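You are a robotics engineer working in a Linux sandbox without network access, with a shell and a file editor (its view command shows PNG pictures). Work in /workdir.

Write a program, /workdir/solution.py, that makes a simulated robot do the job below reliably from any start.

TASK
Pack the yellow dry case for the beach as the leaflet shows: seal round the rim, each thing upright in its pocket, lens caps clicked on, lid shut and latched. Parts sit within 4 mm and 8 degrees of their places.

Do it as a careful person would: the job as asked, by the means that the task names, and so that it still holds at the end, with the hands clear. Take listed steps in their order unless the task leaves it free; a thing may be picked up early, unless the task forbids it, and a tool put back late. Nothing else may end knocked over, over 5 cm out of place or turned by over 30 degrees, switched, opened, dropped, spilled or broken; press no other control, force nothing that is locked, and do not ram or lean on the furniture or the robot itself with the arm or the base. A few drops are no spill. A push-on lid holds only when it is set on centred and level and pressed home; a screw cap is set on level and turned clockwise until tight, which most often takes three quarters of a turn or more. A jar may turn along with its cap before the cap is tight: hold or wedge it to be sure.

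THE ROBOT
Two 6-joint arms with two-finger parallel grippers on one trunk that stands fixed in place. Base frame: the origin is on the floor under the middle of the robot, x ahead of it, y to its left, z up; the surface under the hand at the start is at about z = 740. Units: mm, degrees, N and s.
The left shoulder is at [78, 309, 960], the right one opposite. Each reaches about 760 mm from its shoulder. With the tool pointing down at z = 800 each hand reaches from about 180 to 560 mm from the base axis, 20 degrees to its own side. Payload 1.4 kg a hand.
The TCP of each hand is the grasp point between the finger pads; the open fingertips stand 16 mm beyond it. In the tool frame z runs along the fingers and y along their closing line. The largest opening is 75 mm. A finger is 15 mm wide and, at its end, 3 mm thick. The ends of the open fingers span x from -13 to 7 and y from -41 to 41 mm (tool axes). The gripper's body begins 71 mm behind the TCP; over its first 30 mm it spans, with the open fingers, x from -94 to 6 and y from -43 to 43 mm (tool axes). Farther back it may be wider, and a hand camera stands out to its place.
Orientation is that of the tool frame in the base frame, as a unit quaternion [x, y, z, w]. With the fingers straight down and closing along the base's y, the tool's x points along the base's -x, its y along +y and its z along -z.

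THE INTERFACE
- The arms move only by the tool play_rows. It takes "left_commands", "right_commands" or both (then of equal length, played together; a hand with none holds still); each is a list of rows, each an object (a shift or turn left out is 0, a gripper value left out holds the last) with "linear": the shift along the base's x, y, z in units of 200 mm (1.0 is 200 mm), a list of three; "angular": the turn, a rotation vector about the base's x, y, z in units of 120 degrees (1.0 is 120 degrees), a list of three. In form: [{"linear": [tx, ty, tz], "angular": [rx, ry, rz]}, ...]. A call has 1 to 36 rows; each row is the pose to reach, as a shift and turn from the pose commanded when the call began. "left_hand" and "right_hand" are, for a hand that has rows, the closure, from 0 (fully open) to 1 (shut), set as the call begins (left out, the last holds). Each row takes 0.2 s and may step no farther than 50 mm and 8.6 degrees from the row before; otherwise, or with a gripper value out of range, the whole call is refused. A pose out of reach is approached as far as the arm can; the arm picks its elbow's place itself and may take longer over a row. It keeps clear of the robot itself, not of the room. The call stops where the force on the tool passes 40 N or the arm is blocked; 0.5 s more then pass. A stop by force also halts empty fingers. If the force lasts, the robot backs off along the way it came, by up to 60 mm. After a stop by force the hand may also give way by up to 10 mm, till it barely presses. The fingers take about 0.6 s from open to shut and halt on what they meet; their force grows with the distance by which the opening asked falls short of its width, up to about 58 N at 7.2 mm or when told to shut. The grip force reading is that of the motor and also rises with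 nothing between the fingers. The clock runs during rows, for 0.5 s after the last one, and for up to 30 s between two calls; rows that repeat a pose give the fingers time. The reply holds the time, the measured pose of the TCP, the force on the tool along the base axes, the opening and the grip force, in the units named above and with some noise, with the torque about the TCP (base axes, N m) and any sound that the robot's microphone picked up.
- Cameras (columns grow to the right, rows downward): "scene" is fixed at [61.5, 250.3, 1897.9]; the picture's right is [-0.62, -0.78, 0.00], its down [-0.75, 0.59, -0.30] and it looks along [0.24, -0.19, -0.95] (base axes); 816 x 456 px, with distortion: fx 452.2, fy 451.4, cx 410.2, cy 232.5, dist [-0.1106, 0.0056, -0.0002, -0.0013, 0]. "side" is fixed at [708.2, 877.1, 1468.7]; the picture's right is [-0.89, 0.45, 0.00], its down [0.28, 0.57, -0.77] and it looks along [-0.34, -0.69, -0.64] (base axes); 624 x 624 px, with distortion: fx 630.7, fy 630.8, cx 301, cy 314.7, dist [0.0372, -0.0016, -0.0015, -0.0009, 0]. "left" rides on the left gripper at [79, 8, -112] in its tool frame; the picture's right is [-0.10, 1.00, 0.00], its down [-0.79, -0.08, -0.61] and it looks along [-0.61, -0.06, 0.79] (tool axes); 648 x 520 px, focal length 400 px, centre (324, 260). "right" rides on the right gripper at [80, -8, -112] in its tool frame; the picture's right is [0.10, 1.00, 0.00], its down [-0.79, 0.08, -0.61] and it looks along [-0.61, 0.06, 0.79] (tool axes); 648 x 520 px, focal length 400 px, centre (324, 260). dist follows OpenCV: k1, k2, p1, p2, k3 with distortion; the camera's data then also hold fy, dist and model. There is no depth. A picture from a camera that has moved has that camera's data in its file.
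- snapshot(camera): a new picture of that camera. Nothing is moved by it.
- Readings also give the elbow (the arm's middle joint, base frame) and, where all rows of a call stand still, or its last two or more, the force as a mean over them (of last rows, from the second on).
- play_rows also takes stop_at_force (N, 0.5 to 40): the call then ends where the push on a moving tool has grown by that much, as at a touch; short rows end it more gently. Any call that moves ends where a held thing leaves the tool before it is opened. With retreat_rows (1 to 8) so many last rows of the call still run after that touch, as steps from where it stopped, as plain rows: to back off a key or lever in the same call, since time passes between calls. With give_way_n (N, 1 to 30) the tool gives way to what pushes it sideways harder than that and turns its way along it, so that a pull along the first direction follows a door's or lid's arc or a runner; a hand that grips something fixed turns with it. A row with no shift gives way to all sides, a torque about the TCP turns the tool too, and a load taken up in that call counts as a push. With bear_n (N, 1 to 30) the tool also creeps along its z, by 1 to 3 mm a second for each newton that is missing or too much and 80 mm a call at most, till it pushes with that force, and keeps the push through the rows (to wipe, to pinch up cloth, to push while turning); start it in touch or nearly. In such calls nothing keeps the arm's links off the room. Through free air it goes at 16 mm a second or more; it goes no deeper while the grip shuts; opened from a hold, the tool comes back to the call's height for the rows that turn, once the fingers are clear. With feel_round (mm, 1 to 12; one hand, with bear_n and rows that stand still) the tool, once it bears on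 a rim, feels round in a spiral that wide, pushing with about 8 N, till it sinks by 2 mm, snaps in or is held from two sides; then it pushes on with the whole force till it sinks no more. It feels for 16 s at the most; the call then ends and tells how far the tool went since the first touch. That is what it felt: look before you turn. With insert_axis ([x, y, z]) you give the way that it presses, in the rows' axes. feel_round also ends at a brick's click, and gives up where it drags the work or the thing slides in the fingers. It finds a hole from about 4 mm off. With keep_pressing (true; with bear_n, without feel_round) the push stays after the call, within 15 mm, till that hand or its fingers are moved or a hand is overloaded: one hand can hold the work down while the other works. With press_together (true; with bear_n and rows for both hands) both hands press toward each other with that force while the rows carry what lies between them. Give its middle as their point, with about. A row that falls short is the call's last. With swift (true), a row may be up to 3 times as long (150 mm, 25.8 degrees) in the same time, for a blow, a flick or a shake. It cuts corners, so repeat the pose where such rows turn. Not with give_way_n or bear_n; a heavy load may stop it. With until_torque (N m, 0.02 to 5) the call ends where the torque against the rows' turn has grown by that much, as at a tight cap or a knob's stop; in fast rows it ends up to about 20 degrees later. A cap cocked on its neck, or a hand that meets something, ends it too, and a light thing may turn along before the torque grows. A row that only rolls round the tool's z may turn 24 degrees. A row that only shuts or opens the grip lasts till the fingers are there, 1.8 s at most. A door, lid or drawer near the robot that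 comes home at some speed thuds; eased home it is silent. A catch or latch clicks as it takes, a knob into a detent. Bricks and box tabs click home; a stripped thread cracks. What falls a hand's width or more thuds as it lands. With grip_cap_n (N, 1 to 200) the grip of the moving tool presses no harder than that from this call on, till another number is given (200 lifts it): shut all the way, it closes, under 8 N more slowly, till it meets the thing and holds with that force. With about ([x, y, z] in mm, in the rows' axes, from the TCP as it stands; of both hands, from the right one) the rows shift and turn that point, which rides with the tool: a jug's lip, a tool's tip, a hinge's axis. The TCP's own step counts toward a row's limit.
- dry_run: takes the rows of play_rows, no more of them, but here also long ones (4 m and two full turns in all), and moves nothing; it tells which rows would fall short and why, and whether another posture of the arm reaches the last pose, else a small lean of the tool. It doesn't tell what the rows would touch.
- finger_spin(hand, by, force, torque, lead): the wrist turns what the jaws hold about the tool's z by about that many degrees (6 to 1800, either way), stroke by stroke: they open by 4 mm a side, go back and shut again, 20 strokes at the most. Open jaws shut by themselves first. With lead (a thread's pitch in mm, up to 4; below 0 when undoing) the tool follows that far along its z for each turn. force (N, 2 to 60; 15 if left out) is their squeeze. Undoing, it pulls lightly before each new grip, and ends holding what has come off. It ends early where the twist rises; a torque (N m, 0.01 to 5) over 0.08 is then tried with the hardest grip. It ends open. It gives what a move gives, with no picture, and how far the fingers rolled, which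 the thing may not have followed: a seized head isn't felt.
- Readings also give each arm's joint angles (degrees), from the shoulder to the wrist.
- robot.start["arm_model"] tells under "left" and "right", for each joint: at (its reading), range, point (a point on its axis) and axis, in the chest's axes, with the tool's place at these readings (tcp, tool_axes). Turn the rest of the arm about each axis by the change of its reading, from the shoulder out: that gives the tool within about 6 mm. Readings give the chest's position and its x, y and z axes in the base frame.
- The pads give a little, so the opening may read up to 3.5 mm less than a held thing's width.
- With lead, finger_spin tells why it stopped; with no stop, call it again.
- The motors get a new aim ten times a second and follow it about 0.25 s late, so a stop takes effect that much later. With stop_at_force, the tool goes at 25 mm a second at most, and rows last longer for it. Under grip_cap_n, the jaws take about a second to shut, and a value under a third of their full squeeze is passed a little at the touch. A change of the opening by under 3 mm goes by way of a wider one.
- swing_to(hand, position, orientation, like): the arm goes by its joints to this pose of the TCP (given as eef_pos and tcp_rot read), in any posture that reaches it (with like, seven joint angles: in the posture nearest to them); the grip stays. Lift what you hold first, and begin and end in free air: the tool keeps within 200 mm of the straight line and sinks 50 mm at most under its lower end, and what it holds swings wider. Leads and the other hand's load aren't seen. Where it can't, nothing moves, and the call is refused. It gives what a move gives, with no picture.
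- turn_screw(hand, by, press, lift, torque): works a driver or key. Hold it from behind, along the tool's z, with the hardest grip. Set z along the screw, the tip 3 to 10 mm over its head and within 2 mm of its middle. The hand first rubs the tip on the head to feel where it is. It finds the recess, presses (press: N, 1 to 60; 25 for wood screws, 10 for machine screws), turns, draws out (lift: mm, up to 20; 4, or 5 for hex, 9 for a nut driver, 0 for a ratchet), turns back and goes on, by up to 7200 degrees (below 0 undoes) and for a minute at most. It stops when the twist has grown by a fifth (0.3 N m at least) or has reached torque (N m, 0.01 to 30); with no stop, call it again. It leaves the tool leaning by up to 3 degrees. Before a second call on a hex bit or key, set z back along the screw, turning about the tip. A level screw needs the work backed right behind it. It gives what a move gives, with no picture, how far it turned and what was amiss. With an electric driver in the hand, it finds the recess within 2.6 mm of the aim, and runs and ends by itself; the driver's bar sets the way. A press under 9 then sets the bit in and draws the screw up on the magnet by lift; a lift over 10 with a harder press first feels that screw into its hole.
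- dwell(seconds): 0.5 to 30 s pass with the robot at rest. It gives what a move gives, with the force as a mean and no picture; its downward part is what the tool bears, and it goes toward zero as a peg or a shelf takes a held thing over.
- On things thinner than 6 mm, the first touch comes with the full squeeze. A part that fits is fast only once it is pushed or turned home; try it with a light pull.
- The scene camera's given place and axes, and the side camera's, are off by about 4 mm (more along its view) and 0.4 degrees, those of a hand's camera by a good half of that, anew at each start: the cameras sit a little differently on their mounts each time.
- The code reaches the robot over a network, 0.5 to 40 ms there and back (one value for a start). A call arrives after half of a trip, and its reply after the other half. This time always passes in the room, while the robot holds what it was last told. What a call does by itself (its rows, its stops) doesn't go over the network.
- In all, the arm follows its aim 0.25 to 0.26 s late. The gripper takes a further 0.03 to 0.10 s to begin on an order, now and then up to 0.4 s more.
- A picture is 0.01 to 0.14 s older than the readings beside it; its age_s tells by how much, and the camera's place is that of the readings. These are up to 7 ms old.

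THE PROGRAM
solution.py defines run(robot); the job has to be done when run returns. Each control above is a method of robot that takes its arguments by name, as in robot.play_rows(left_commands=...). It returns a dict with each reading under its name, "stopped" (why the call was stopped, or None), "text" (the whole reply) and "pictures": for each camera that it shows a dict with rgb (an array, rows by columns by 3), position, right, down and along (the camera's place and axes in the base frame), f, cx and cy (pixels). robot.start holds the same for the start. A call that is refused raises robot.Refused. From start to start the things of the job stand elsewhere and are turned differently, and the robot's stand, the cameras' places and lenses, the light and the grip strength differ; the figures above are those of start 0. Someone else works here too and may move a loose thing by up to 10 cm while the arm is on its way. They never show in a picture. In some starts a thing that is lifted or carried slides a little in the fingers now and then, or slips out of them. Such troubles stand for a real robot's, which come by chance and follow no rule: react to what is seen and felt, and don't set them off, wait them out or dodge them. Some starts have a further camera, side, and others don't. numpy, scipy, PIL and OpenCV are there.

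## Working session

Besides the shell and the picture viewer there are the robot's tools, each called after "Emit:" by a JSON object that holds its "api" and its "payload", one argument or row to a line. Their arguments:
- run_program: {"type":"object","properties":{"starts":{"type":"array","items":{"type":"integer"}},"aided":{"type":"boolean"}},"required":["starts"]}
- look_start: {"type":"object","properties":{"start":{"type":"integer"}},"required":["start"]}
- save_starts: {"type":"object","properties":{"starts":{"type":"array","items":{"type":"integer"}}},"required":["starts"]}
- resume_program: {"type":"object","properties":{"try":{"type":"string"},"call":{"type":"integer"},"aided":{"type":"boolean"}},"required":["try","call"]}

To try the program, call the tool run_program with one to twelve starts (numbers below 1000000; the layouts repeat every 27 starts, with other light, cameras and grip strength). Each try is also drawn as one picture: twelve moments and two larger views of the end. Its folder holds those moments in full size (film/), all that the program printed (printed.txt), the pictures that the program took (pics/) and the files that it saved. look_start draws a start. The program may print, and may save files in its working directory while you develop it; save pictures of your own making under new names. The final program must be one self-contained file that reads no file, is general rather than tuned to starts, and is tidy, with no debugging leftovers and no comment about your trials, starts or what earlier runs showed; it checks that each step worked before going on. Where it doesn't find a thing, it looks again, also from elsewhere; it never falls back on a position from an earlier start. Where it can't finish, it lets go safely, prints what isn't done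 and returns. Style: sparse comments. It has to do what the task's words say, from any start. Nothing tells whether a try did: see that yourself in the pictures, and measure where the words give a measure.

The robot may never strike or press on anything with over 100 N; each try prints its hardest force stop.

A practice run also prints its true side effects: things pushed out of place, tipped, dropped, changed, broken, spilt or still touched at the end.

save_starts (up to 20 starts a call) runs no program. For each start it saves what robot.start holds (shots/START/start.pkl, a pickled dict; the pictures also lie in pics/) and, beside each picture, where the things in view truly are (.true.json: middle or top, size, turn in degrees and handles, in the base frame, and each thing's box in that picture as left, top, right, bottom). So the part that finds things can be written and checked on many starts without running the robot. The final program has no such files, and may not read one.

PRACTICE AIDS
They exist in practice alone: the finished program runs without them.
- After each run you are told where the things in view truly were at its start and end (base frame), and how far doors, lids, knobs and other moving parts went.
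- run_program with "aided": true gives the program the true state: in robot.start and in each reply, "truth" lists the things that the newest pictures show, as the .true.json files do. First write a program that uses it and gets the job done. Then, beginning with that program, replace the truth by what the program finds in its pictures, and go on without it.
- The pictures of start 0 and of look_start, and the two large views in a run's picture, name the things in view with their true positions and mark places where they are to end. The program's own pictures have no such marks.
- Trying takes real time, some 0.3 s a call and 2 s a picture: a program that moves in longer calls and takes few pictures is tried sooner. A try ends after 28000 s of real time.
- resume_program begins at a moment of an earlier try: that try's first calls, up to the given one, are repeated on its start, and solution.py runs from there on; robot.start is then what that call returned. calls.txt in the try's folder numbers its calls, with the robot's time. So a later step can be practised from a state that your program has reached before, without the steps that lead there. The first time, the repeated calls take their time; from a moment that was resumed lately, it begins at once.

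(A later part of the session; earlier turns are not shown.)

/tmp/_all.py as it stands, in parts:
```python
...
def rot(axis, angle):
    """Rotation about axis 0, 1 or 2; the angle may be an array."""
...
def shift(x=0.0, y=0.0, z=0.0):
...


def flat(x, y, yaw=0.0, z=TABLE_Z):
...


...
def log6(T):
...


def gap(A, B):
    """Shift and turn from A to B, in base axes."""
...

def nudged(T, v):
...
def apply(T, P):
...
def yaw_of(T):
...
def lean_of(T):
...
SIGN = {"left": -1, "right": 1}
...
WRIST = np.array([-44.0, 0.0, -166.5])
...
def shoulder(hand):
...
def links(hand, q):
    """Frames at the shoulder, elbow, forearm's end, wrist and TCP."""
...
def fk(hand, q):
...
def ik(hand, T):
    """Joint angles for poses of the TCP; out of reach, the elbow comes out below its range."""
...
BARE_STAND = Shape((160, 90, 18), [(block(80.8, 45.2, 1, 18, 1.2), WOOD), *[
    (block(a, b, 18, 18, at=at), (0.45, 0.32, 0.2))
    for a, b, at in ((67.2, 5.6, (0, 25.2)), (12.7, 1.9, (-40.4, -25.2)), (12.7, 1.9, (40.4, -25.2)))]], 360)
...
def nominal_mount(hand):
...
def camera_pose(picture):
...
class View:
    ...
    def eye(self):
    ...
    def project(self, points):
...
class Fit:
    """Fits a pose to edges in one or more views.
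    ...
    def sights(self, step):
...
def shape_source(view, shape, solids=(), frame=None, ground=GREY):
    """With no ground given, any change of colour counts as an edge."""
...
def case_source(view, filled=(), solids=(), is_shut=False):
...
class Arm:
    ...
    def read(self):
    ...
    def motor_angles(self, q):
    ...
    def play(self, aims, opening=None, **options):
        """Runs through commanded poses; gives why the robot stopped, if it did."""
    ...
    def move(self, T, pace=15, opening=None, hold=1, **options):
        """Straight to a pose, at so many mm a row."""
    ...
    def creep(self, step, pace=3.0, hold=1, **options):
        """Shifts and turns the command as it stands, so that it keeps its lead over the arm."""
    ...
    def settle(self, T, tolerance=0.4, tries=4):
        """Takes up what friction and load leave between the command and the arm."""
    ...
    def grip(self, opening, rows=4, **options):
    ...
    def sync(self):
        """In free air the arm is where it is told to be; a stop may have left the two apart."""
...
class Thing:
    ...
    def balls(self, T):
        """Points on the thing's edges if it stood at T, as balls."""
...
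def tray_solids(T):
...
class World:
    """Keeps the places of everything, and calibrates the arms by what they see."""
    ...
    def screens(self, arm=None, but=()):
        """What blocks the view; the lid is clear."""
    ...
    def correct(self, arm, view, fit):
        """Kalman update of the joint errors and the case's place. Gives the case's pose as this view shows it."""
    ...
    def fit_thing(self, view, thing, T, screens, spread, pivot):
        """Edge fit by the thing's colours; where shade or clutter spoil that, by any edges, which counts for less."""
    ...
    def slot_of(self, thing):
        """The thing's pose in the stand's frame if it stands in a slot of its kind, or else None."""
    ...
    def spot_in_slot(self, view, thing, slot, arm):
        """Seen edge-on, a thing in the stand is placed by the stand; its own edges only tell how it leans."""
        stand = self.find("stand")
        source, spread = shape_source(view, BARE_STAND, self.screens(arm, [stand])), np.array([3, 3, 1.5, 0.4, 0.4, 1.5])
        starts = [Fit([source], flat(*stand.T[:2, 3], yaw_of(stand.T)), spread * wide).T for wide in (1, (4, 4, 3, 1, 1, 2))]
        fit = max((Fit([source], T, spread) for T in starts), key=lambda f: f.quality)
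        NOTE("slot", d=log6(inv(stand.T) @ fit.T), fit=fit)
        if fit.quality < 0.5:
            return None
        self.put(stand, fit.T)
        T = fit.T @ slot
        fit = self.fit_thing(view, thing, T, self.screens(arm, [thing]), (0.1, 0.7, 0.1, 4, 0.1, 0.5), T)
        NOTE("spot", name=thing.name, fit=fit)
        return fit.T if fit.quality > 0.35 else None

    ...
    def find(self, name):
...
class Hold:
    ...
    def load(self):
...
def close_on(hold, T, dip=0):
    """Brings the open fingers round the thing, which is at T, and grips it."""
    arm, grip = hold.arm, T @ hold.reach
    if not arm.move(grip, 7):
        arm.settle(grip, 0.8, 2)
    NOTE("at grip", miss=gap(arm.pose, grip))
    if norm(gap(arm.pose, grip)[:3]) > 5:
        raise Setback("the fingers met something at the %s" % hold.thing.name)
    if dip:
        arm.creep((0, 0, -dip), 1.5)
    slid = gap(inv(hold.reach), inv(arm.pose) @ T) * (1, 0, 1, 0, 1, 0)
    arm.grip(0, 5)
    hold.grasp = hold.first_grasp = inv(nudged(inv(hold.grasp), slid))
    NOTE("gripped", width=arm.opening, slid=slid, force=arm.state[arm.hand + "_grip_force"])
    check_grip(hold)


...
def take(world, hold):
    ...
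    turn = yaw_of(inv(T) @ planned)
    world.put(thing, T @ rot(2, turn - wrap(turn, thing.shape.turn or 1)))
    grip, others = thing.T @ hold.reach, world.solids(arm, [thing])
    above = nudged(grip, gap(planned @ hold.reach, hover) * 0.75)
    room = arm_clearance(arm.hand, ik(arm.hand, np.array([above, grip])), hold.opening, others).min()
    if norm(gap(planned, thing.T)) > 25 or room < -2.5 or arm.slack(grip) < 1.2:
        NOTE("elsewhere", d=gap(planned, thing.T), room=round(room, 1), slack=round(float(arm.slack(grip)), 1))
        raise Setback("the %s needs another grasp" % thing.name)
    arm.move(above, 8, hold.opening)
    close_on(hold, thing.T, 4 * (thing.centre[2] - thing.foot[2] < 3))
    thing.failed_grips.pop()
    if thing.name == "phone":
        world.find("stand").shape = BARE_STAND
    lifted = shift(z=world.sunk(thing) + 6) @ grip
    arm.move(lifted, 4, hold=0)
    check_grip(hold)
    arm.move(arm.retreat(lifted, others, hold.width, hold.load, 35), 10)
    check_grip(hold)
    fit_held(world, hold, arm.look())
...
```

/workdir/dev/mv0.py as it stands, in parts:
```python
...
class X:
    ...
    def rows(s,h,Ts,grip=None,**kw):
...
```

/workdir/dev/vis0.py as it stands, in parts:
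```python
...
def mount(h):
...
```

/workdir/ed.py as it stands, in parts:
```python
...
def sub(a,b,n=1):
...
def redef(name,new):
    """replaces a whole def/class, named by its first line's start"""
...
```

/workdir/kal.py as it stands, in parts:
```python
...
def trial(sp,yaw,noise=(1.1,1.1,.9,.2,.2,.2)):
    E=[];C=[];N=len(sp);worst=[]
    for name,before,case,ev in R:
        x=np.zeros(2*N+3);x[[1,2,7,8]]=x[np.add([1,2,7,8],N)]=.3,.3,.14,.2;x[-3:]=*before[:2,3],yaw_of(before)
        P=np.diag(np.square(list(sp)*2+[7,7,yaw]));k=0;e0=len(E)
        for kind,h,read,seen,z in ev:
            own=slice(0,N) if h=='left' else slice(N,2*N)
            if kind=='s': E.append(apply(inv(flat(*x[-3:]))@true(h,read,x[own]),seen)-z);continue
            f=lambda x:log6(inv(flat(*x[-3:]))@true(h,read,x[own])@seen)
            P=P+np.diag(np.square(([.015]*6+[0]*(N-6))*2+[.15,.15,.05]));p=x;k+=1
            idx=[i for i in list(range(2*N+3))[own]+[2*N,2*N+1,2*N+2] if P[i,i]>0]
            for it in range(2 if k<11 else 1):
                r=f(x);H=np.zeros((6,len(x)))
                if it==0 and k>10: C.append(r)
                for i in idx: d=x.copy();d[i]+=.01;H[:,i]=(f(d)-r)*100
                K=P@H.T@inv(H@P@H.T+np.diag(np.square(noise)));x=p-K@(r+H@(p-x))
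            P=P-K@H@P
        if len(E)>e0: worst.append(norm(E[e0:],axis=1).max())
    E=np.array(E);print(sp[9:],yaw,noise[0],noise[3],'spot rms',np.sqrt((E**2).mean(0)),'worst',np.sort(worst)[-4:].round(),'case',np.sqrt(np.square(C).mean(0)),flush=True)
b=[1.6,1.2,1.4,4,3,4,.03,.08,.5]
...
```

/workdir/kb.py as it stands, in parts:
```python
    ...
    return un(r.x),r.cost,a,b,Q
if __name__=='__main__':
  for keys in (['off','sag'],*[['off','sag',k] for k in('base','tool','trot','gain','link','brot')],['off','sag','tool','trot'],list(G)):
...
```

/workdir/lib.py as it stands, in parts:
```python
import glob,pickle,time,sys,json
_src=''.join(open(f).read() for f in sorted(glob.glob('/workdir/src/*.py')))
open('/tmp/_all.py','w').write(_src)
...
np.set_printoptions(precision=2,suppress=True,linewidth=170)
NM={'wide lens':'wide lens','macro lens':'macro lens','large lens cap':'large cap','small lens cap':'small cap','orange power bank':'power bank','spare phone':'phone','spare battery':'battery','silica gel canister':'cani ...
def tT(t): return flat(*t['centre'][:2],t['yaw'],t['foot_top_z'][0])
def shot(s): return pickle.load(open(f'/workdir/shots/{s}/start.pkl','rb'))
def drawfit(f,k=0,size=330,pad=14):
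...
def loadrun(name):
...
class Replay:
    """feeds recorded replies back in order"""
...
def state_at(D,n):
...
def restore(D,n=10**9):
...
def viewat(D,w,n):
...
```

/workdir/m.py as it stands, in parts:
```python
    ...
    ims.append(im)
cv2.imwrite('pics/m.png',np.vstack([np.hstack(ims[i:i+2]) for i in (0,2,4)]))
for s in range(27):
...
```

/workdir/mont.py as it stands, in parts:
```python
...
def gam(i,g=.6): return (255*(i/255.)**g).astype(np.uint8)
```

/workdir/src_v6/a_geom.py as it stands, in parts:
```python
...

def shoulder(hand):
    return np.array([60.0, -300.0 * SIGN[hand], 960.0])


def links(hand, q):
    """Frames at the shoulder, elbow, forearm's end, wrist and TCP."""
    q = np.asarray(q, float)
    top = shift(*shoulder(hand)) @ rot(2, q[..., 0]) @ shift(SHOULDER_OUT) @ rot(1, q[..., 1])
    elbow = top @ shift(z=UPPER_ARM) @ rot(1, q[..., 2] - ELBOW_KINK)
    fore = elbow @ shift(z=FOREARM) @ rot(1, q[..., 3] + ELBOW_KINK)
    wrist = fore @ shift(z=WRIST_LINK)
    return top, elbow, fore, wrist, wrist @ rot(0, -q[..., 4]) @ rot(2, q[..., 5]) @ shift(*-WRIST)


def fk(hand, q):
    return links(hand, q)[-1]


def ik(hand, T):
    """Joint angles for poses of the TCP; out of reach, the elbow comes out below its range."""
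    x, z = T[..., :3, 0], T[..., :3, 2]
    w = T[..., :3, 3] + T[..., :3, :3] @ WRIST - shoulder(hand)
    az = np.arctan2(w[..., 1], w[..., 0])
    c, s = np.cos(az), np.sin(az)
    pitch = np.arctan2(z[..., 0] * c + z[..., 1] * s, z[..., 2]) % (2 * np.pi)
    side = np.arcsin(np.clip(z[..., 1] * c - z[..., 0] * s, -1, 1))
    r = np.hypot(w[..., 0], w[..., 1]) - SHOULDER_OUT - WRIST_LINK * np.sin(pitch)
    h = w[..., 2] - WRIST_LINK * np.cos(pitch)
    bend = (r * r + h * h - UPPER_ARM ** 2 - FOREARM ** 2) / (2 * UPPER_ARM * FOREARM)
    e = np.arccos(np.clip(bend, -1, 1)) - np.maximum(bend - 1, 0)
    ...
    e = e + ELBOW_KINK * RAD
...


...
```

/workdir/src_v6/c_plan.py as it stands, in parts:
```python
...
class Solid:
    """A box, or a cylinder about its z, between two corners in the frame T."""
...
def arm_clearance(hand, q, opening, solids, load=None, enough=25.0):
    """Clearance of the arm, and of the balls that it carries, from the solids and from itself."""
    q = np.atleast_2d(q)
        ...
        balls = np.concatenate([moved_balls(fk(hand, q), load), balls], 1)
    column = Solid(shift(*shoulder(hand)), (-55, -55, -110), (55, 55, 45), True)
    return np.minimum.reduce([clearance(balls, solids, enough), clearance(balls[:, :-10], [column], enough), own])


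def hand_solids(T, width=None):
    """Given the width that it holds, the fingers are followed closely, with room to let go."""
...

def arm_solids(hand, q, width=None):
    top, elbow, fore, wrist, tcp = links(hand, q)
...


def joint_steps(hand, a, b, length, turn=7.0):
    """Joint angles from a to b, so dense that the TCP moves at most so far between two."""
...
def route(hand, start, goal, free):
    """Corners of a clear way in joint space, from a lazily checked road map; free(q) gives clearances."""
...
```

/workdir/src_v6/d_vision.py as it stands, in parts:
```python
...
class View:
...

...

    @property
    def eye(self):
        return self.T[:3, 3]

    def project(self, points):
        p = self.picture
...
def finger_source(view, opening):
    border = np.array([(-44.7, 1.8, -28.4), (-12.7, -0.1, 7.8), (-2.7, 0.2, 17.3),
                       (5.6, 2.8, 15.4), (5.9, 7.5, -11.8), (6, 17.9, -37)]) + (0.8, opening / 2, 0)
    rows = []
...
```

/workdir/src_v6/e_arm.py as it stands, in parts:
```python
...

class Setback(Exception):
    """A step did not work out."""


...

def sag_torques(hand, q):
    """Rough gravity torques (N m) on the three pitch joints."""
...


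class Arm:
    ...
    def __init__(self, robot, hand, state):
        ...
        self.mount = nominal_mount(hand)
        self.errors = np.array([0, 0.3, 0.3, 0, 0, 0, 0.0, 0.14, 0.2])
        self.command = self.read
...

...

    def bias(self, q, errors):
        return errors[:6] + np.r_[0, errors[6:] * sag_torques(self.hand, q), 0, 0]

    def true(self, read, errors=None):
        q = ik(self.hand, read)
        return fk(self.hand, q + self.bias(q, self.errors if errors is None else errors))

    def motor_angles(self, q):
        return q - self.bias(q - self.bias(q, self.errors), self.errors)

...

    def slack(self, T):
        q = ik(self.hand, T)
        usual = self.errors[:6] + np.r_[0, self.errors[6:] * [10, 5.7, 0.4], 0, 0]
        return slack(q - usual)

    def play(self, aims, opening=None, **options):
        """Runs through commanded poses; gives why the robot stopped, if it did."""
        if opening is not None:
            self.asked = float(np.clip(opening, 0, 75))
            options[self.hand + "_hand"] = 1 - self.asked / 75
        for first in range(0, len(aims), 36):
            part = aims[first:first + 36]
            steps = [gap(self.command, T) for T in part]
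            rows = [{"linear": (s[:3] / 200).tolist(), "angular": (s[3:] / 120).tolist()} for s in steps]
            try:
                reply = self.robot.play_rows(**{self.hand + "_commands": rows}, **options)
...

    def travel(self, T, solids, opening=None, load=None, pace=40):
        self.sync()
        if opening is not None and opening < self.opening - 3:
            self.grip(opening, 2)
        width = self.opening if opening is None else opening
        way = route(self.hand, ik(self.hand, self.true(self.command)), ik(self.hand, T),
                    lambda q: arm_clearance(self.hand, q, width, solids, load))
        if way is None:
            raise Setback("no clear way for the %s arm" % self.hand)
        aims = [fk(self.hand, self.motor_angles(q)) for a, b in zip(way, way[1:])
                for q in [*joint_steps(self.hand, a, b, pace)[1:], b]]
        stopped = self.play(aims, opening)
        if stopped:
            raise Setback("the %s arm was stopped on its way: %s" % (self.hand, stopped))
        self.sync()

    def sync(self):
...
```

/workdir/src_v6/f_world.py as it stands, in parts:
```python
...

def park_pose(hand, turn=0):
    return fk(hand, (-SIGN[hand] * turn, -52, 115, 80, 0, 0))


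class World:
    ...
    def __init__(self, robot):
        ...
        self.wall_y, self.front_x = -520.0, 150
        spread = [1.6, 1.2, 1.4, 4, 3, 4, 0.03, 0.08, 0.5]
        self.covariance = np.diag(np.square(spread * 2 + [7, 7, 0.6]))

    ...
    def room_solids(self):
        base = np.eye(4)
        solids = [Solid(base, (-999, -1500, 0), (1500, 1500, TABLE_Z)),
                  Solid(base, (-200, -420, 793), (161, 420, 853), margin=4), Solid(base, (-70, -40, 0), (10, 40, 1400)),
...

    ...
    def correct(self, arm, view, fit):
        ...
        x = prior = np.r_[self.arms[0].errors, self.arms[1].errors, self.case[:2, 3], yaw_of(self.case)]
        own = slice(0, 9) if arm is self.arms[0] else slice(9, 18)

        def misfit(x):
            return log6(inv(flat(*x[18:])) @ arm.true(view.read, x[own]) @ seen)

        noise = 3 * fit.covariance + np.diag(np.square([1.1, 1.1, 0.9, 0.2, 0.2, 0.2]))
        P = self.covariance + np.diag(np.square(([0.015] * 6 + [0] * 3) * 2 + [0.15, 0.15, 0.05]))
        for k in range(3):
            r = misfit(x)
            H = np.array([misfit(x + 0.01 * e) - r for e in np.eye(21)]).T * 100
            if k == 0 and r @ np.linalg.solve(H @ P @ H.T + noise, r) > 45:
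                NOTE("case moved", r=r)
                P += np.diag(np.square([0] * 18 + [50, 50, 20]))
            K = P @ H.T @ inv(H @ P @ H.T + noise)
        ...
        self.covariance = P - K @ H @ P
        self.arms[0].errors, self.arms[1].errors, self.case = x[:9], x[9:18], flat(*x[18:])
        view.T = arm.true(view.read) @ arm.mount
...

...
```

```bash
cd /workdir; export OMP_NUM_THREADS=1; python3 - <<'E'
from ed import *
import re
sub("+ (0.8, opening / 2, 0)","+ (0, opening / 2, 0)")
redef("def shoulder(",'''
def nominal_base(hand):
    return shift(60, -300 * SIGN[hand], 960)
''')
sub("def links(hand, q):","def links(base, q):")
sub("top = shift(*shoulder(hand)) @ rot(2,","top = base @ rot(2,")
sub("def fk(hand, q):\n    return links(hand, q)","def fk(base, q):\n    return links(base, q)")
sub("def ik(hand, T):","def ik(base, T):")
sub("    x, z = T[..., :3, 0], T[..., :3, 2]\n","    T = inv(base) @ T\n    x, z = T[..., :3, 0], T[..., :3, 2]\n")
sub(" @ WRIST - shoulder(hand)"," @ WRIST")
f='src/c_plan.py';s=open(f).read()
s=s.replace("Solid(shift(*shoulder(hand)),","Solid(base,");s=re.sub(r"\(hand,","(base,",s);open(f,'w').write(s)
for f in glob.glob('src/[e-i]*.py'):
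    s=open(f).read()
    s=re.sub(r"arm_clearance\(([\w.]+)\.hand, ik\(\1\.hand, ((?:[^()]|\((?:[^()]|\([^()]*\))*\))*)\), ",r"\1.room(\2, ",s)
    s=re.sub(r"arm_solids\(([\w.]+)\.hand, ik\(\1\.hand, ((?:[^()]|\((?:[^()]|\([^()]*\))*\))*)\)",r"\1.solids(\2",s)
    s=re.sub(r"park_pose\((\w+)\.hand(, )?",r"\1.park_pose(",s)
    s=re.sub(r"\b(ik|fk|arm_balls|arm_clearance|route|joint_steps)\(([\w.]+)\.hand",r"\1(\2.base",s)
    s=re.sub(r"shoulder\((\w+)\.hand\)",r"\1.base[:3, 3]",s)
    open(f,'w').write(s)
redef("def park_pose(","")
redef("def arm_solids(","")
redef("def sag_torques(",'''
def sag_torques(q):
    """Rough gravity torques (N m) on the three pitch joints."""
    top, elbow, fore, wrist, tcp = links(np.eye(4), np.r_[0, q[1:]])
    masses = [(1.3, elbow[:3, 3]), (0.9, fore[:3, 3]), (0.4, apply(wrist, (-50, 0, 0))), (0.9, apply(tcp, (-44, 0, -115)))]
    return np.array([sum(0.00981 * m * (p[0] - T[0, 3]) for m, p in masses[i:]) for i, T in enumerate((top, elbow, fore))])


def bias(q, errors):
    """How far the links stand off the motors' angles."""
    return errors[:6] + np.r_[0, errors[6:9] * sag_torques(q), -0.007 * q[4], 0]


def true_base(hand, errors):
    """The readings are right at the home posture, so the joints' offsets show as a shift of the whole arm."""
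    drift = (fk(np.eye(4), HOME + errors[:6]) - fk(np.eye(4), HOME))[:3, 3]
    return shift(*errors[9:] - drift) @ nominal_base(hand) @ rot(1, -0.66)
''')
sub('''class Setback(Exception):''','''# An arm's errors: six joint offsets, the give of the three pitch joints (degrees per N m), a shift of its base.
USUAL_ERRORS = np.array([0.2, 0.3, -0.1, 0, 0, 0, 0.02, 0.06, 0.5, 1.4, -0.5, -0.9])
ERROR_SPREAD = [0.6, 0.6, 0.6, 4, 3, 4, 0.02, 0.04, 0.3, 1.5, 1.5, 1.5]
HOME = np.array([0, 0, 90, 90, 0, 0])


class Setback(Exception):''')
sub("np.array([0, 0.3, 0.3, 0, 0, 0, 0.0, 0.14, 0.2])","USUAL_ERRORS")
redef("    def bias(self",'''
    @property
    def base(self):
        return true_base(self.hand, self.errors)
''')
redef("    def true(self",'''
    def true(self, read, errors=None):
        q, errors = ik(nominal_base(self.hand), read), self.errors if errors is None else errors
        return fk(true_base(self.hand, errors), q + bias(q, errors))
''')
sub("return q - self.bias(q - self.bias(q, self.errors), self.errors)","return q - bias(q - bias(q, self.errors), self.errors)")
sub("return fk(self.base, np.clip(q,","return fk(nominal_base(self.hand), np.clip(q,")
redef("    def slack(self",'''
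    def slack(self, T):
        return slack(ik(self.base, T) - bias(HOME, self.errors))

    def room(self, T, opening, solids, load=None, enough=25.0):
        return arm_clearance(self.base, ik(self.base, T), opening, solids, load, enough)

    def solids(self, T, width=None):
        top, elbow, _, wrist, tcp = links(self.base, ik(self.base, T))
        return [Solid(top, (-40, -40, -60), (40, 40, 300), margin=8), Solid(elbow, (-50, -40, -45), (50, 40, 295), margin=8),
                Solid(wrist, (-95, -38, -75), (30, 38, 35), margin=8), *hand_solids(tcp, width)]

    def park_pose(self, turn=0):
        return fk(self.base, (-SIGN[self.hand] * turn, -52, 115, 80, 0, 0))
''')
redef("    def travel(self",'''
    def travel(self, T, solids, opening=None, load=None, pace=40):
        self.sync()
        if opening is not None and opening < self.opening - 3:
            self.grip(opening, 2)
        base, width = self.base, self.opening if opening is None else opening
        way = route(base, ik(base, self.true(self.command)), ik(base, T), lambda q: arm_clearance(base, q, width, solids, load))
        if way is None:
            raise Setback("no clear way for the %s arm" % self.hand)
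        aims = [fk(nominal_base(self.hand), self.motor_angles(q)) for a, b in zip(way, way[1:])
                for q in [*joint_steps(base, a, b, pace)[1:], b]]
        stopped = self.play(aims, opening)
        if stopped:
            raise Setback("the %s arm was stopped on its way: %s" % (self.hand, stopped))
        self.sync()
''')
sub('''        spread = [1.6, 1.2, 1.4, 4, 3, 4, 0.03, 0.08, 0.5]
        self.covariance = np.diag(np.square(spread * 2 + [7, 7, 0.6]))''','''        self.covariance = np.diag(np.square(ERROR_SPREAD * 2 + [7, 7, 0.6]))''')
sub("own = slice(0, 9) if arm is self.arms[0] else slice(9, 18)","own = slice(0, 12) if arm is self.arms[0] else slice(12, 24)")
sub("inv(flat(*x[18:]))","inv(flat(*x[24:]))")
sub("([0.015] * 6 + [0] * 3) * 2","([0.015] * 6 + [0] * 6) * 2")
sub("for e in np.eye(21)","for e in np.eye(len(x))")
sub("[0] * 18 + [50, 50, 20]","[0] * 24 + [50, 50, 20]")
sub("x[:9], x[9:18], flat(*x[18:])","x[:12], x[12:24], flat(*x[24:])")
E
grep -n "\.hand\|shoulder\|arm_clearance\|arm_solids\|park_pose" src/[f-i]*.py | cut -c1-170; cat sq.py lag.py
```

```text
src/f_world.py:229:        if not self.fit_mount(arm, arm.view_of(self.robot.start["pictures"][arm.hand])):
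src/f_world.py:234:                raise Setback("the %s camera does not find the case" % arm.hand)
src/f_world.py:271:        if norm(gap(arm.pose, arm.park_pose(turn))) > 25:
src/f_world.py:272:            arm.travel(arm.park_pose(turn), self.solids(arm))
src/f_world.py:280:                bodies = [solid_planes(s) for s in arm.solids(arm.park_pose(turn))]
src/g_grasp.py:204:    across = turns[:, 1] @ (hold.grasp - onward.grasp)[:, 2] * SIGN[hold.arm.hand]
src/h_pack.py:26:    NOTE("gripped", width=arm.opening, slid=slid, force=arm.state[arm.hand + "_grip_force"])
src/h_pack.py:186:            taker.travel(taker.park_pose(), solids + held.solids())
src/h_pack.py:195:    giver.travel(giver.park_pose(), solids + held.solids())
src/h_pack.py:336:    NOTE("plan", name="tab", hand=arm.hand, end=end[k], tilt=tilt[k], lies=log6(inv(place) @ lies))
src/h_pack.py:460:        NOTE("plan", name=thing.name, hand=chain[0].arm.hand, cost=round(chain[-1].cost, 1), passes=len(chain) - 1, tilt=round(180 - lean_of(chain[0].gr
src/i_close.py:105:        NOTE("plan", name=self.name, hand=arm.hand, end=end, yaw=plan[0], tilts=plan[2][[0, -1]])
src/i_close.py:179:            print("The %s arm stays where it is: %s." % (arm.hand, trouble))
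from lib import *
def rd(r,h):
    T=shift(*r[h+'_eef_pos']);T[:3,:3]=Rotation.from_quat(r[h+'_tcp_rot']).as_matrix();return T
D=loadrun(sys.argv[1]);h=sys.argv[2];cmd=rd(D['start'],h)
for n,e in D['calls'].items():
    r=e['reply'];k=0
    if h+'_commands' in e['args']:
        R=e['args'][h+'_commands'];k=len(R);row=R[-1];cmd=nudged(cmd,np.r_[np.multiply(row['linear'],200),np.multiply(row['angular'],120)])
        if r['stopped'] or 'feel_round' in e['args'] or 'out of reach' in r['text']: cmd=rd(r,h)
    if int(sys.argv[3])<=n<=int(sys.argv[4]) and h+'_eef_pos' in r and (k or prev): print(n,e['call'][:4],k,r['t'],ik(h,rd(r,h)).round(1),(ik(h,rd(r,h))-ik(h,cmd)).round(1),[x[:150] for x in r['text'].split('\n') if 'joints allow' in x or 'commanded' in x])
    if h+'_eef_pos' in r: prev=k
from lib import *
def rd(r,h):
    T=shift(*r[h+'_eef_pos']);T[:3,:3]=Rotation.from_quat(r[h+'_tcp_rot']).as_matrix();return T
for d in sorted(glob.glob(f'runs/{sys.argv[1]}*')):
    D=loadrun(d[5:]);out=[]
    for h in HANDS:
        cmd=rd(D['start'],h);G=[];V=[];age=[];last=None
        for n,e in D['calls'].items():
            if 'reply' not in e: continue
            r=e['reply']
            if h+'_commands' in e['args']:
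                R=e['args'][h+'_commands'];row=R[-1];step=np.r_[np.multiply(row['linear'],200),np.multiply(row['angular'],120)];cmd=nudged(cmd,step)
                if r['stopped'] or 'feel_round' in e['args'] or 'out of reach' in r['text']: cmd=rd(r,h)
                last=(n,rd(r,h),r['t']) if norm(step[:3])>100 else None
                if last: G.append(norm(gap(cmd,rd(r,h))[:3]))
            elif e['call']=='snapshot' and e['args']['camera']==h:
                p=r['pictures'][h];age.append(p.get('age_s',0))
                if last and last[0]==n-1: V.append(norm(gap(last[1],camera_pose(p)@inv(nominal_mount(h)))[:3]))
        out.append(f"{h[0]} gap {np.percentile(G,[50,90,100]).round(1)} >5:{np.mean(np.array(G)>5):.2f} moved {np.percentile(V,[50,100]).round(1)} age {np.mean(age):.2f}")
    print(d[5:],*out)
```

```bash
cd /workdir; export OMP_NUM_THREADS=1; cat > dm.py <<'E'
from lib import *
def rd(r,h):
    T=shift(*r[h+'_eef_pos']);T[:3,:3]=Rotation.from_quat(r[h+'_tcp_rot']).as_matrix();return T
A=[];B=[]
for d in sorted(glob.glob(f'runs/{sys.argv[1]}*')):
    D=loadrun(d[5:]);h=None;X=[]
    for e in D['log']:
        if e.get('tag')=='plan': h=e['hand'];n0=e['n'];name=e['name']
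        if e.get('tag')=='at grip' and h:
            ns=[n for n in range(n0,e['n']+1) if D['calls'][n]['call']=='snapshot'][-1]
            k=max(range(ns+1,e['n']+1),key=lambda n:norm(D['calls'][n]['args'].get(h+'_commands',[{'linear':0}])[-1]['linear']))
            goal=nudged(rd(state_at(D,e['n']),h),e['miss']);x=log6(inv(goal)@rd(state_at(D,k),h));X.append(x);h=None
            if abs(x[1])>4.5: print(d[5:],name,k,x)
    A+=X
print(len(A),np.mean(A,0),np.std(A,0),np.abs(A).max(0))
E
python3 - 028 < dm.py
```

```text
028_start16 card 456 [ 0.27  6.23  3.14 -0.42 -0.63 -0.23]
028_start5 power bank 224 [-8.5  10.19 -7.42 -1.49 -1.58 -0.81]
028_start5 phone 291 [-10.52  -6.34  -1.49   0.91  -1.86  -1.34]
028_start5 phone 301 [-12.96  -5.18  -1.71   0.44  -2.43  -1.45]
179 [-0.39 -0.04 -0.94  0.04 -0.11 -0.01] [2.2  1.5  1.93 0.25 0.42 0.38] [16.39 10.19 15.23  1.49  2.88  2.83]
```

```bash
cd /workdir; export OMP_NUM_THREADS=1; cat > kal2.py <<'E'
from lib import *
R=pickle.load(open('/tmp/kal.pkl','rb'))
class F: covariance=np.zeros((6,6))
class V: pass
S=shot(0)
class Rb: start=S
E=[];C=[];worst=[];E0=[]
for name,before,case,ev in R:
    if name[:3]<'025': continue
    w=World(Rb);w.case=flat(*before[:2,3],yaw_of(before));k=0;e0=len(E)
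    for kind,h,read,seen,z in ev:
        a=w.arms[h=='right']
        if kind=='s': E.append(apply(inv(w.case)@a.true(read)@shift(-.8),seen)-z);continue
        seen=shift(-.8)@seen;v=V();v.read=read;v.T=a.true(read)@a.mount;f=F();f.T=a.true(read)@seen;k+=1
        if k>10: C.append(log6(inv(w.case)@f.T))
        w.correct(a,v,f)
        if k==10: E0.append(gap(case,w.case))
    if len(E)>e0: worst.append((round(norm(E[e0:],axis=1).max()),name))
E=np.array(E);print('spot mean',E.mean(0),'med',np.median(abs(E),0),'95',np.percentile(abs(E),95,0),sorted(worst)[-6:],'case',np.sqrt(np.square(C).mean(0)),'abs',np.mean(E0,0),np.std(E0,0))
E
python3 - < kal2.py; sed -i "s/for name,before,case,ev in R:/for name,before,case,ev in [r for r in R if r[0][:3]>='025']:/; s/'spot rms',np.sqrt((E\*\*2).mean(0))/np.median(abs(E),0),np.percentile(abs(E),95,0)/" kal.py; sed 's#/workdir/src/#/workdir/src_v6/#' lib.py > lib6.py; sed 's/from lib /from lib6 /' kal.py | python3 - "[(b+[0]*8,.6)]"
```

```text
spot mean [ 0.72 -0.8   0.51] med [1.03 1.43 0.92] 95 [4.49 5.28 2.95] [(8, '025_start27'), (9, '027_start25'), (9, '027_start3'), (14, '027_start1'), (31, '027_start5'), (38, '028_start5')] case [1.23 0.96 0.67 0.11 0.13 0.13] abs [-0.04  0.14  0.    0.    0.   -0.  ] [0.82 0.95 0.   0.   0.   0.27]
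[0, 0, 0, 0, 0, 0, 0, 0] 0.6 1.1 0.2 [2.15 2.42 1.08] [7.28 9.65 3.28] worst [14. 15. 33. 41.] case [1.27 1.09 0.84 0.12 0.16 0.15]
```

```bash
cd /workdir; export OMP_NUM_THREADS=1; python3 - <<'E'
from ed import *
sub('''        T = fit.T @ slot
        fit = self.fit_thing(view, thing, T, self.screens(arm, [thing]), (0.1, 0.7, 0.1, 4, 0.1, 0.5), T)
''','''        T, screens = fit.T @ slot, self.screens(arm, [thing])
        fits = [self.fit_thing(view, thing, T @ rot(0, lean), screens, (0.1, 0.7, 0.1, 4, 0.1, 0.5), T) for lean in (0, -10, 10)]
        fit = max(fits, key=lambda f: f.quality + 0.15 * (f is fits[0]))
''')
sub('''    if not arm.move(grip, 7):
        arm.settle(grip, 0.8, 2)''','''    if not arm.creep(gap(arm.pose, grip), 7):
        arm.settle(grip, 0.8, 2)''')
sub('''    arm.move(above, 8, hold.opening)
''','''    arm.move(above, 8, hold.opening)
    arm.settle(above, 4, 1)
''')
E
cat >> lib.py <<'E'
def recal(D,w):
    """new-model calibration for an old run"""
    class F: covariance=np.zeros((6,6))
    name,before,case,ev=[r for r in pickle.load(open('/tmp/kal.pkl','rb')) if D['dir'].endswith(r[0])][0]
    u=World(Replay(D));u.case=flat(*before[:2,3],yaw_of(before))
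    for kind,h,read,seen,z in ev:
        if kind=='c':
            a=u.arms[h=='right'];v=F();v.read=read;v.T=a.true(read)@a.mount;f=F();f.T=a.true(read)@seen;u.correct(a,v,f)
    for a,b in zip(w.arms,u.arms): a.errors=b.errors
    w.case,w.covariance=u.case,u.covariance
    return w
E
python3 - <<'E'
from lib import *
D=loadrun('028_start5');w=recal(D,restore(D,285));ims=[]
print([ (e['n']) for e in D['log'] if e.get('tag')=='slot'])
for n in [e['n'] for e in D['log'] if e.get('tag')=='slot'][:7]:
    tr=state_at(D,n)['truth'];ph=[t for t in tr if t['name']=='spare phone'][0]
    P=[tT(t) for t in D['start']['truth'] if t['name']=='spare phone'][0]
    st=w.find('stand');th=w.find('phone');print('old stand',gap(P@shift(0,-25,-6),st.T));st.T=P@shift(0,-25,-6);th.T=P
    a,v=viewat(D,w,n);L=[]
    import lib;lib.NOTE=lambda tag,fit=None,**k:L.append(fit)
    T=w.spot_in_slot(v,th,w.slot_of(th),a)
    print(n,ph['centre'],ph['tilt'],None if T is None else (Thing('phone',T).centre-ph['centre'],lean_of(T)),[round(f.quality,2) for f in L]);ims.append(drawfit(L[-1]))
cv2.imwrite('pics/m.png',np.hstack(ims[:4])[:,:,::-1])
E
```

```text
[275, 282, 289, 299, 309]
old stand [ -5.97 -16.48   9.15   0.92   0.12  -2.08]
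275 [606.0, -168.0, 779.0] 11 (array([ 3.96,  0.36, -1.21]), np.float64(11.450504870852852)) [np.float64(0.54), np.float64(0.62)]
old stand [ 3.07  1.62 -0.52  0.51 -0.07  0.62]
282 [606.0, -168.0, 779.0] 11 None [np.float64(0.68), np.float64(0.33)]
old stand [ -2.07  12.38 -23.3    0.05  -0.2    0.15]
289 [606.0, -168.0, 779.0] 11 None [np.float64(0.35)]
old stand [0. 0. 0. 0. 0. 0.]
299 [606.0, -168.0, 779.0] 11 None [np.float64(0.37)]
old stand [0. 0. 0. 0. 0. 0.]
309 [606.0, -168.0, 779.0] 11 None [np.float64(0.72), np.float64(0.34)]
```

View /workdir/pics/m.png

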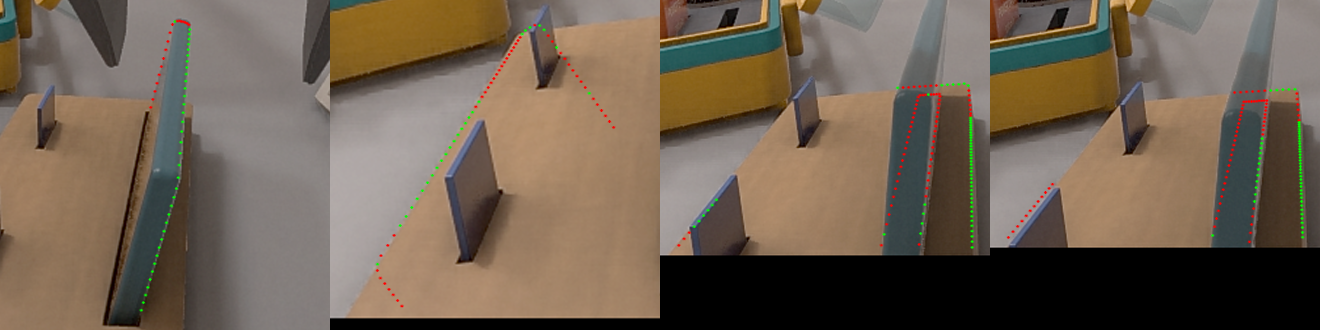

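```bash
cd /workdir; export OMP_NUM_THREADS=1; python3 - <<'E'
from lib import *
D=loadrun('028_start5');w=recal(D,restore(D,285));ims=[]
for n in (0,270,282,289,299,309): print(n,[(t['name'][-5:],t['centre'],t['yaw']) for t in state_at(D,n)['truth'] if t['name'] in('spare phone','slotted block','camera card')])
for n in (275,282,289,309):
    P=[tT(t) for t in D['start']['truth'] if t['name']=='spare phone'][0];ph=[t for t in state_at(D,n)['truth'] if t['name']=='spare phone'][0]
    a,v=viewat(D,w,n);im=gam(v.picture['rgb']).copy()
    for t in (Thing('stand',P@shift(0,-25,-6)),Thing('phone',P)):
        for u in v.project(t.balls(t.T)[:,:3]): cv2.circle(im,tuple(u.astype(int)),2,(255,0,0),-1)
    ims.append(cv2.resize(im[::-1,::-1],None,fx=.6,fy=.6))
cv2.imwrite('pics/m.png',np.hstack(ims[:4])[:,:,::-1])
E
awk '$1>=270 && $1<=312' runs/028_start5/o.txt | cut -c1-150
```

```text
0 [('phone', [601.0, -167.0, 779.0], -111.0), (' card', [568.0, -112.0, 762.0], -111.0), (' card', [540.0, -187.0, 762.0], -111.0)]
270 [('phone', [606.0, -168.0, 779.0], -111.0), (' card', [568.0, -112.0, 762.0], -111.0), (' card', [540.0, -187.0, 762.0], -111.0)]
282 [('phone', [606.0, -168.0, 779.0], -111.0), (' card', [568.0, -112.0, 762.0], -111.0), (' card', [540.0, -187.0, 762.0], -111.0), ('block', [576.0, -158.0, 749.0], -111.0)]
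289 [('phone', [606.0, -168.0, 779.0], -111.0), (' card', [568.0, -112.0, 762.0], -111.0), (' card', [540.0, -187.0, 762.0], -111.0), ('block', [576.0, -158.0, 749.0], -111.0)]
299 [('phone', [606.0, -168.0, 779.0], -111.0), (' card', [568.0, -112.0, 762.0], -111.0), (' card', [540.0, -187.0, 762.0], -111.0), ('block', [576.0, -158.0, 749.0], -111.0)]
309 [('phone', [606.0, -168.0, 779.0], -111.0), (' card', [568.0, -112.0, 762.0], -111.0), (' card', [540.0, -186.0, 762.0], -111.0), ('block', [576.0, -157.0, 749.0], -111.0)]
272 plan name=phone hand=right cost=1.8 passes=0 tilt=35
275 slot d=[-37.7 -25.5 -2. -0.1 -0.4 5.3] q=0.67/178
275 spot name=phone q=0.62/54
275 spot name=stand radius=0 merit=1.09 q=0.33/196
275 spot name=stand radius=115 merit=1.1 q=0.32/206
275 elsewhere d=[-4. 47.5 -2. 3.9 9.2 5.1] room=25.0 slack=7.5
275 SETBACK why=the phone needs another grasp
278 ck 
280 plan name=phone hand=right cost=5.1 passes=0 tilt=45
282 slot d=[-13.7 18.7 11.3 -0.4 1.2 -0.4] q=0.58/204
282 spot name=phone q=0.61/59
282 elsewhere d=[22.8 5.1 11. 0.5 -1.7 -0.2] room=25.0 slack=10.0
282 SETBACK why=the phone needs another grasp
285 ck 
287 plan name=phone hand=right cost=8.5 passes=0 tilt=50
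289 slot d=[-6.4 -1.7 -3.6 0.4 -0.1 0.1] q=0.61/82
289 spot name=phone q=0.62/59
292 at grip miss=[-4.3 -4.8 -7.3 -2. 1.9 -0.5]
292 SETBACK why=the fingers met something at the phone
295 ck 
297 plan name=phone hand=right cost=11.7 passes=0 tilt=50
299 slot d=[3.3 -3.5 -1.8 0.1 -0.9 -0.3] q=0.60/86
299 spot name=phone q=0.56/59
302 at grip miss=[-6.5 -4.8 -8.2 -2.2 2.1 -0.3]
302 SETBACK why=the fingers met something at the phone
305 ck 
307 plan name=phone hand=right cost=15.0 passes=0 tilt=50
309 slot d=[-20.3 -16.7 -16. 0.1 0.1 3.5] q=0.51/59
309 spot name=phone q=0.23/72
309 spot name=phone radius=40 merit=0.95 q=0.40/77
309 SETBACK why=missing
311 changes at=[] odds=[]
```

View /workdir/pics/m.png

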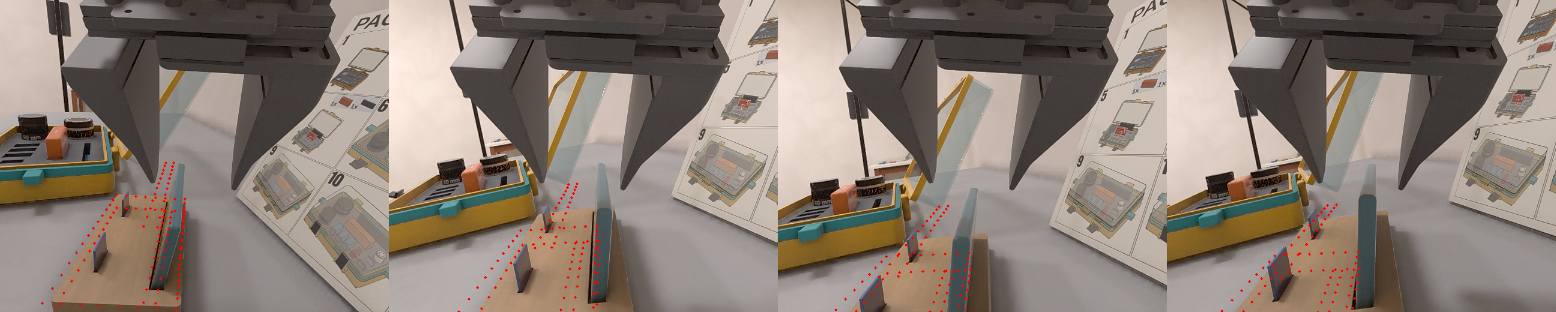

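```bash
cd /workdir; export OMP_NUM_THREADS=1; python3 - <<'E'
from lib import *
D=loadrun('028_start5');w=recal(D,restore(D,285));ims=[];print(w.arms[1].errors)
case=[tT(t) for t in D['start']['truth'] if t['name']=='dry case'][0];print(gap(case,w.case))
name,before,case,ev=[r for r in pickle.load(open('/tmp/kal.pkl','rb')) if r[0]=='028_start5'][0]
a=w.arms[1]
for kind,h,read,seen,z in ev:
    if h=='right': print(kind,ik(nominal_base(h),read).round(),log6(inv(case)@a.true(read)@seen).round(1) if kind=='c' else (apply(inv(case)@a.true(read),seen)-z).round(1))
for n in (275,282,289,309):
    a,v=viewat(D,w,n);print(n,ik(nominal_base('right'),v.read).round(),state_at(D,n)['right_joint angles'],state_at(D,n)['right_wrist_force'],gap(v.read,a.read))
print([e['n'] for e in D['log'] if e.get('tag')=='case moved'])
E
```

```text
[ 0.17  0.37 -0.38 10.3   2.66 -1.56  0.04  0.04  0.26  1.47 -1.79  1.02]
[0.06 0.44 0.   0.   0.   0.18]
c [ 62.  36.  53.  73. -26. -83.] [ 2.7  1.9  0.2  0.4 -0.1 -0.1]
c [ 28.  15. 107.  20.  29.  87.] [-0.1  0.1  0.7  0.   0.1  0.3]
c [ 50.  10. 118.   4.  -3. -96.] [-0.2  0.6  0.3  0.4 -0.4  0.6]
c [44. 49. 52. 53. -1. 59.] [-2.4  1.1  0.4 -0.   0.2  0.2]
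c [  35.   47.   49.   64.   20. -111.] [-2.   5.5  2.5  0.   0.1  0.2]
s [ 17.  31.  93.  39.  27. -76.] [10.1 10.3 -0.9]
s [ -7.  31.  95.  28.  10. -36.] [2.1 2.8 1.5]
c [ 50.  54.  49.  51.  11. -37.] [-1.   2.   0.2 -0.1 -0.   0.3]
c [ 50.  55.  56.  43.  11. -37.] [-1.7  1.2  0.  -0.1 -0.   0.3]
c [ 49.  49.  61.  44.  10. -38.] [-0.5  1.2  0.2 -0.   0.   0.2]
s [ -2.  -3. 138.  25. -15.  57.] [22.8 -0.2 -1.6]
s [  0.  -8. 143.  21.   7. -36.] [-2.5  3.9 -2.6]
s [ -2.  -6. 141.  22.   6. -37.] [ 0.2  2.1 -0.6]
s [ -6.  -6. 143.  23. -15.  54.] [35.8 -0.3 -4.8]
s [ -1. -10. 145.  21.   6. -33.] [ 5.7  4.1 -1.9]
s [ -5.  28. 100.  42.  -3.  -6.] [35.4  3.1  0.2]
s [   6.   19.  114.   36.   -3. -100.] [-0.5  2.8 -0.6]
s [ -7.  18. 117.  32.   7.  97.] [29.1  5.   1.2]
c [ 40.  50.  60.  46.   2. -18.] [-0.7  1.8 -0.5 -0.1  0.1  0.1]
c [ 39.  49.  66.  40.   2. -19.] [-0.4  2.   0.1 -0.1  0.2  0.1]
c [ 38.  43.  73.  37.   4. -20.] [-0.4  0.8  0.2 -0.1  0.1  0.3]
s [ 35.  -2. 138.  28.   6. -52.] [-0.7  1.8 -4. ]
c [ 46.  50.  62.  49. -10.  47.] [-2.7 -1.1 -0.8  0.2 -0.1  0.3]
c [ 46.  50.  66.  46. -11.  47.] [-2.8 -0.7  0.1  0.3  0.1  0.3]
c [ 46.  47.  65.  49. -11.  47.] [-2.5 -1.1  0.4  0.2  0.   0.3]
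c [ 39.  40.  85.  29.  17. -47.] [ 0.2  1.1 -1.4 -0.1  0.   0.3]
c [ 37.  35.  84.  34.  18. -47.] [ 0.6  1.1 -0.  -0.   0.   0.3]
c [ 57.  41.  58.  68. -23.  -2.] [ 0.9 -0.4 -0.   0.2  0.1  0.1]
275 [  1.  43.  72.  37.  28. -57.] [0.9, 42.9, 0.0, 72.1, 36.7, 61.6, -56.8] [-8.3, 0.4, -0.5] [-0.03  0.11  0.24  0.02  0.07  0.06]
282 [  0.  54.  57.  47.  42. -59.] [0.1, 53.9, 0.0, 57.4, 47.1, 48.2, -58.8] [-5.0, 1.3, -1.3] [-0.11  0.08 -0.08 -0.06 -0.07 -0.12]
289 [ -1.  56.  55.  43.  47. -57.] [-0.5, 55.4, 0.0, 55.3, 43.2, 43.2, -56.9] [-9.8, 1.5, -0.2] [-0.51  0.12 -0.66 -0.07  0.07 -0.07]
309 [ -0.  57.  52.  45.  47. -57.] [-0.1, 57.3, 0.0, 51.9, 45.2, 43.5, -56.9] [-8.1, 1.1, -0.2] [-0.37  0.18  0.03  0.01  0.03 -0.03]
[]
```

```bash
cd /workdir; export OMP_NUM_THREADS=1; cat > sv.py <<'E'
from lib import *
D=loadrun(sys.argv[1]);h=sys.argv[2];w=restore(D)
if len(w.arms[0].errors)<12: w=recal(D,w)
a=w.arms[h=='right'];rows={};last=D['start']['truth']
for e in D['log']:
    if e.get('reply',{}).get('truth'): last=e['reply']['truth']
    if e['n']>int(sys.argv[3]): break
    if 'call' in e and h+'_commands' in e['args']: rows[e['n']]=[]
    if e.get('tag') in('spot','case') and 'T' in e and D['calls'][e['n']]['args'].get('camera')==h and e.get('merit',2)>1.4:
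        nm=e.get('name','case');read=camera_pose(D['calls'][e['n']]['reply']['pictures'][h])@inv(nominal_mount(h));T=a.true(read)@a.mount@inv(e['eye'])@e['T']
        cc=[t for t in last+D['start']['truth'] if NM.get(t['name'])==nm]
        if cc: rows.setdefault(e['n'],[]).append(nm[:5]+str(min((np.array(t['centre'][:2])-T[:2,3] for t in cc),key=norm).round().astype(int)))
s=''
for n,r in rows.items():
    st=state_at(D,n)
    if r: print(n,s[-40:],'t',st['t'],*r[:4]);s=''
    else: s+=' %d'%st[h+'_joint angles'][0]
E
python3 - 028_start5 right 312 < sv.py
```

```text
17  -50 0 61 t 57.9 case[-2  3]
19  28 t 66.7 case[0 0]
21  49 t 74.0 case[-1  0]
23  44 t 80.2 case[-1 -2]
25  35 t 86.3 case[-6 -2]
27  34 t 89.6 stand[-3  2] canis[-2  1]
29  14 t 92.7 canis[-3 -1]
31  60 t 95.6 card [-3  5] canis[-7  6] small[-3  6] batte[-4  6]
33  43 t 98.0 power[-1  2] card [0 2]
199  2 -49 2 -47 -46 17 t 413.0 power[-10  10]
217  15 16 16 17 17 15 -46 42 22 t 467.4 stand[-25   9] card [-48  79]
232  -44 10 12 13 13 13 13 12 -45 30 t 505.2 power[-28 -14]
275  32 32 32 32 32 32 31 3 3 -2 4 -46 -47 0 t 592.5 phone[2 0]
282  0 0 0 -46 0 t 610.2 phone[-21  -5]
289  0 0 -2 -45 0 t 625.7 phone[-21 -12]
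299  0 3 3 3 3 0 -50 0 t 649.7 phone[-16 -10]
309  1 3 3 3 3 0 -45 0 t 675.2 phone[ -8 -37]
```

```bash
cd /workdir; export OMP_NUM_THREADS=1; cat > tp.py <<'E'
from lib import *
def truepose(D,w,n):
    arm,view=viewat(D,w,n);tr=state_at(D,n).get('truth',[])
    things=[Thing(NM[t['name']],tT(t)) for t in tr if t['name'] in NM and NM[t['name']] not in('case','stand') and t['tilt']<2]
    case=[tT(t) for t in D['start']['truth'] if t['name']=='dry case'][0]
    ph=[tT(t) for t in D['start']['truth'] if t['name']=='spare phone'];S=[s for t in things for s in t.solids()]+Thing('phone',ph[0]).solids(6)
    def wrapsrc(s,M):
        def edges(view,T):
            E=s[2](view,T@M).copy();E[:,:3]=apply(M,E[:,:3]);E[:,3:6]=E[:,3:6]@M[:3,:3].T;E[:,6:9]=E[:,6:9]@M[:3,:3].T;return E
        return view,np.eye(4),edges
    src=[wrapsrc(case_source(view,w.filled,S),case)]+[wrapsrc(shape_source(view,t.shape,[s for u in things if u is not t for s in u.solids()]+tray_solids(case),ground=None),t.T) for t in things if t.T[2,3]<750]
    src.append(wrapsrc(shape_source(view,BARE_STAND,S),ph[0]@shift(0,-25,-6)))
    F=[]
    for d in itertools.product((-40,-20,0,20),(-30,-10,10,30),(-15,0,15)):
        f=Fit(src,shift(*d),(8,8,8,1,1,1),view.T);F.append(f)
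    F=[Fit(src,f.T,(5,5,5,1.5,1.5,1.5),view.T) for f in sorted(F,key=lambda f:-f.quality*min(f.count,200))[:6]]
    f=max(F,key=lambda f:f.quality*min(f.count,200));T=view.T@inv(arm.mount)
    return gap(T,inv(f.T)@T),ik(arm.base,inv(f.T)@T)-ik(arm.base,T),gap(view.read,inv(f.T)@T),f
if __name__=='__main__':
  D=loadrun(sys.argv[1]);w=restore(D,285)
  if len(w.arms[0].errors)<12: w=recal(D,w)
  ims=[]
  for n in map(int,sys.argv[2:]):
    w.filled=restore(D,n).filled if n>50 else []
    g,j,r,f=truepose(D,w,n);print(n,np.delete(state_at(D,n)['right_joint angles'],2).round(),g.round(1),'vs read',r.round(),round(f.quality,2),f.count,flush=True)
    im=gam(f.sources[0][0].picture['rgb']).copy()
    for s in f.sights(f.step):
        for u in s.uv: cv2.circle(im,tuple(u.astype(int)),2,(255,0,0),-1)
    ims.append(cv2.resize(im[::-1,::-1],None,fx=.55,fy=.55))
  cv2.imwrite('pics/m.png',np.vstack([np.hstack(ims[:4]),np.hstack(ims[4:8])])[:,:,::-1])
E
time python3 - 028_start5 199 217 222 232 275 282 289 309 < tp.py
```

```text
199 [ 17.  31.  93.  39.  63. -76.] [-12.8  25.2   0.1  -0.   -0.5   3.2] vs read [-13.  11. -16.  -1.   9.   5.] 0.86 520
217 [ 23.  36.  68.  65.  93. -76.] [-4.4 -2.1  0.7  0.1 -0.8 -0.5] vs read [ -4. -19. -15.  -2.  10.   1.] 0.77 555
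222 [11. 49. 73. 53. 78. 72.] [-4.1 -1.8  1.9 -0.1 -0.3  0. ] vs read [ -5. -11.  -4.   0.  10.   2.] 0.63 412
232 [ 31.  40.  86.  43.  93. -86.] [-0.2 -0.4  1.8  0.2  0.2 -0.2] vs read [  2. -23. -16.  -3.  10.   2.] 0.74 144
275 [  1.  43.  72.  37.  62. -57.] [-5.5 -2.9  2.4 -0.5 -0.5 -0.4] vs read [ -5.  -5. -20.   1.   9.   2.] 0.73 564
282 [  0.  54.  57.  47.  48. -59.] [-21.6  -1.  -13.8  -0.8   2.9  -0.2] vs read [-19.  -3. -29.   1.  12.   2.] 0.63 585
289 [ -0.  55.  55.  43.  43. -57.] [-21.9  -7.9 -10.5  -0.7   2.3  -0.6] vs read [-18. -10. -28.   1.  12.   1.] 0.6 432
309 [ -0.  57.  52.  45.  44. -57.] [-32.4  -2.1 -30.   -0.9   5.4  -0.2] vs read [-29.  -4. -47.   1.  15.   2.] 0.53 477
real	3m51.710s
user	3m50.546s
sys	0m6.560s
```

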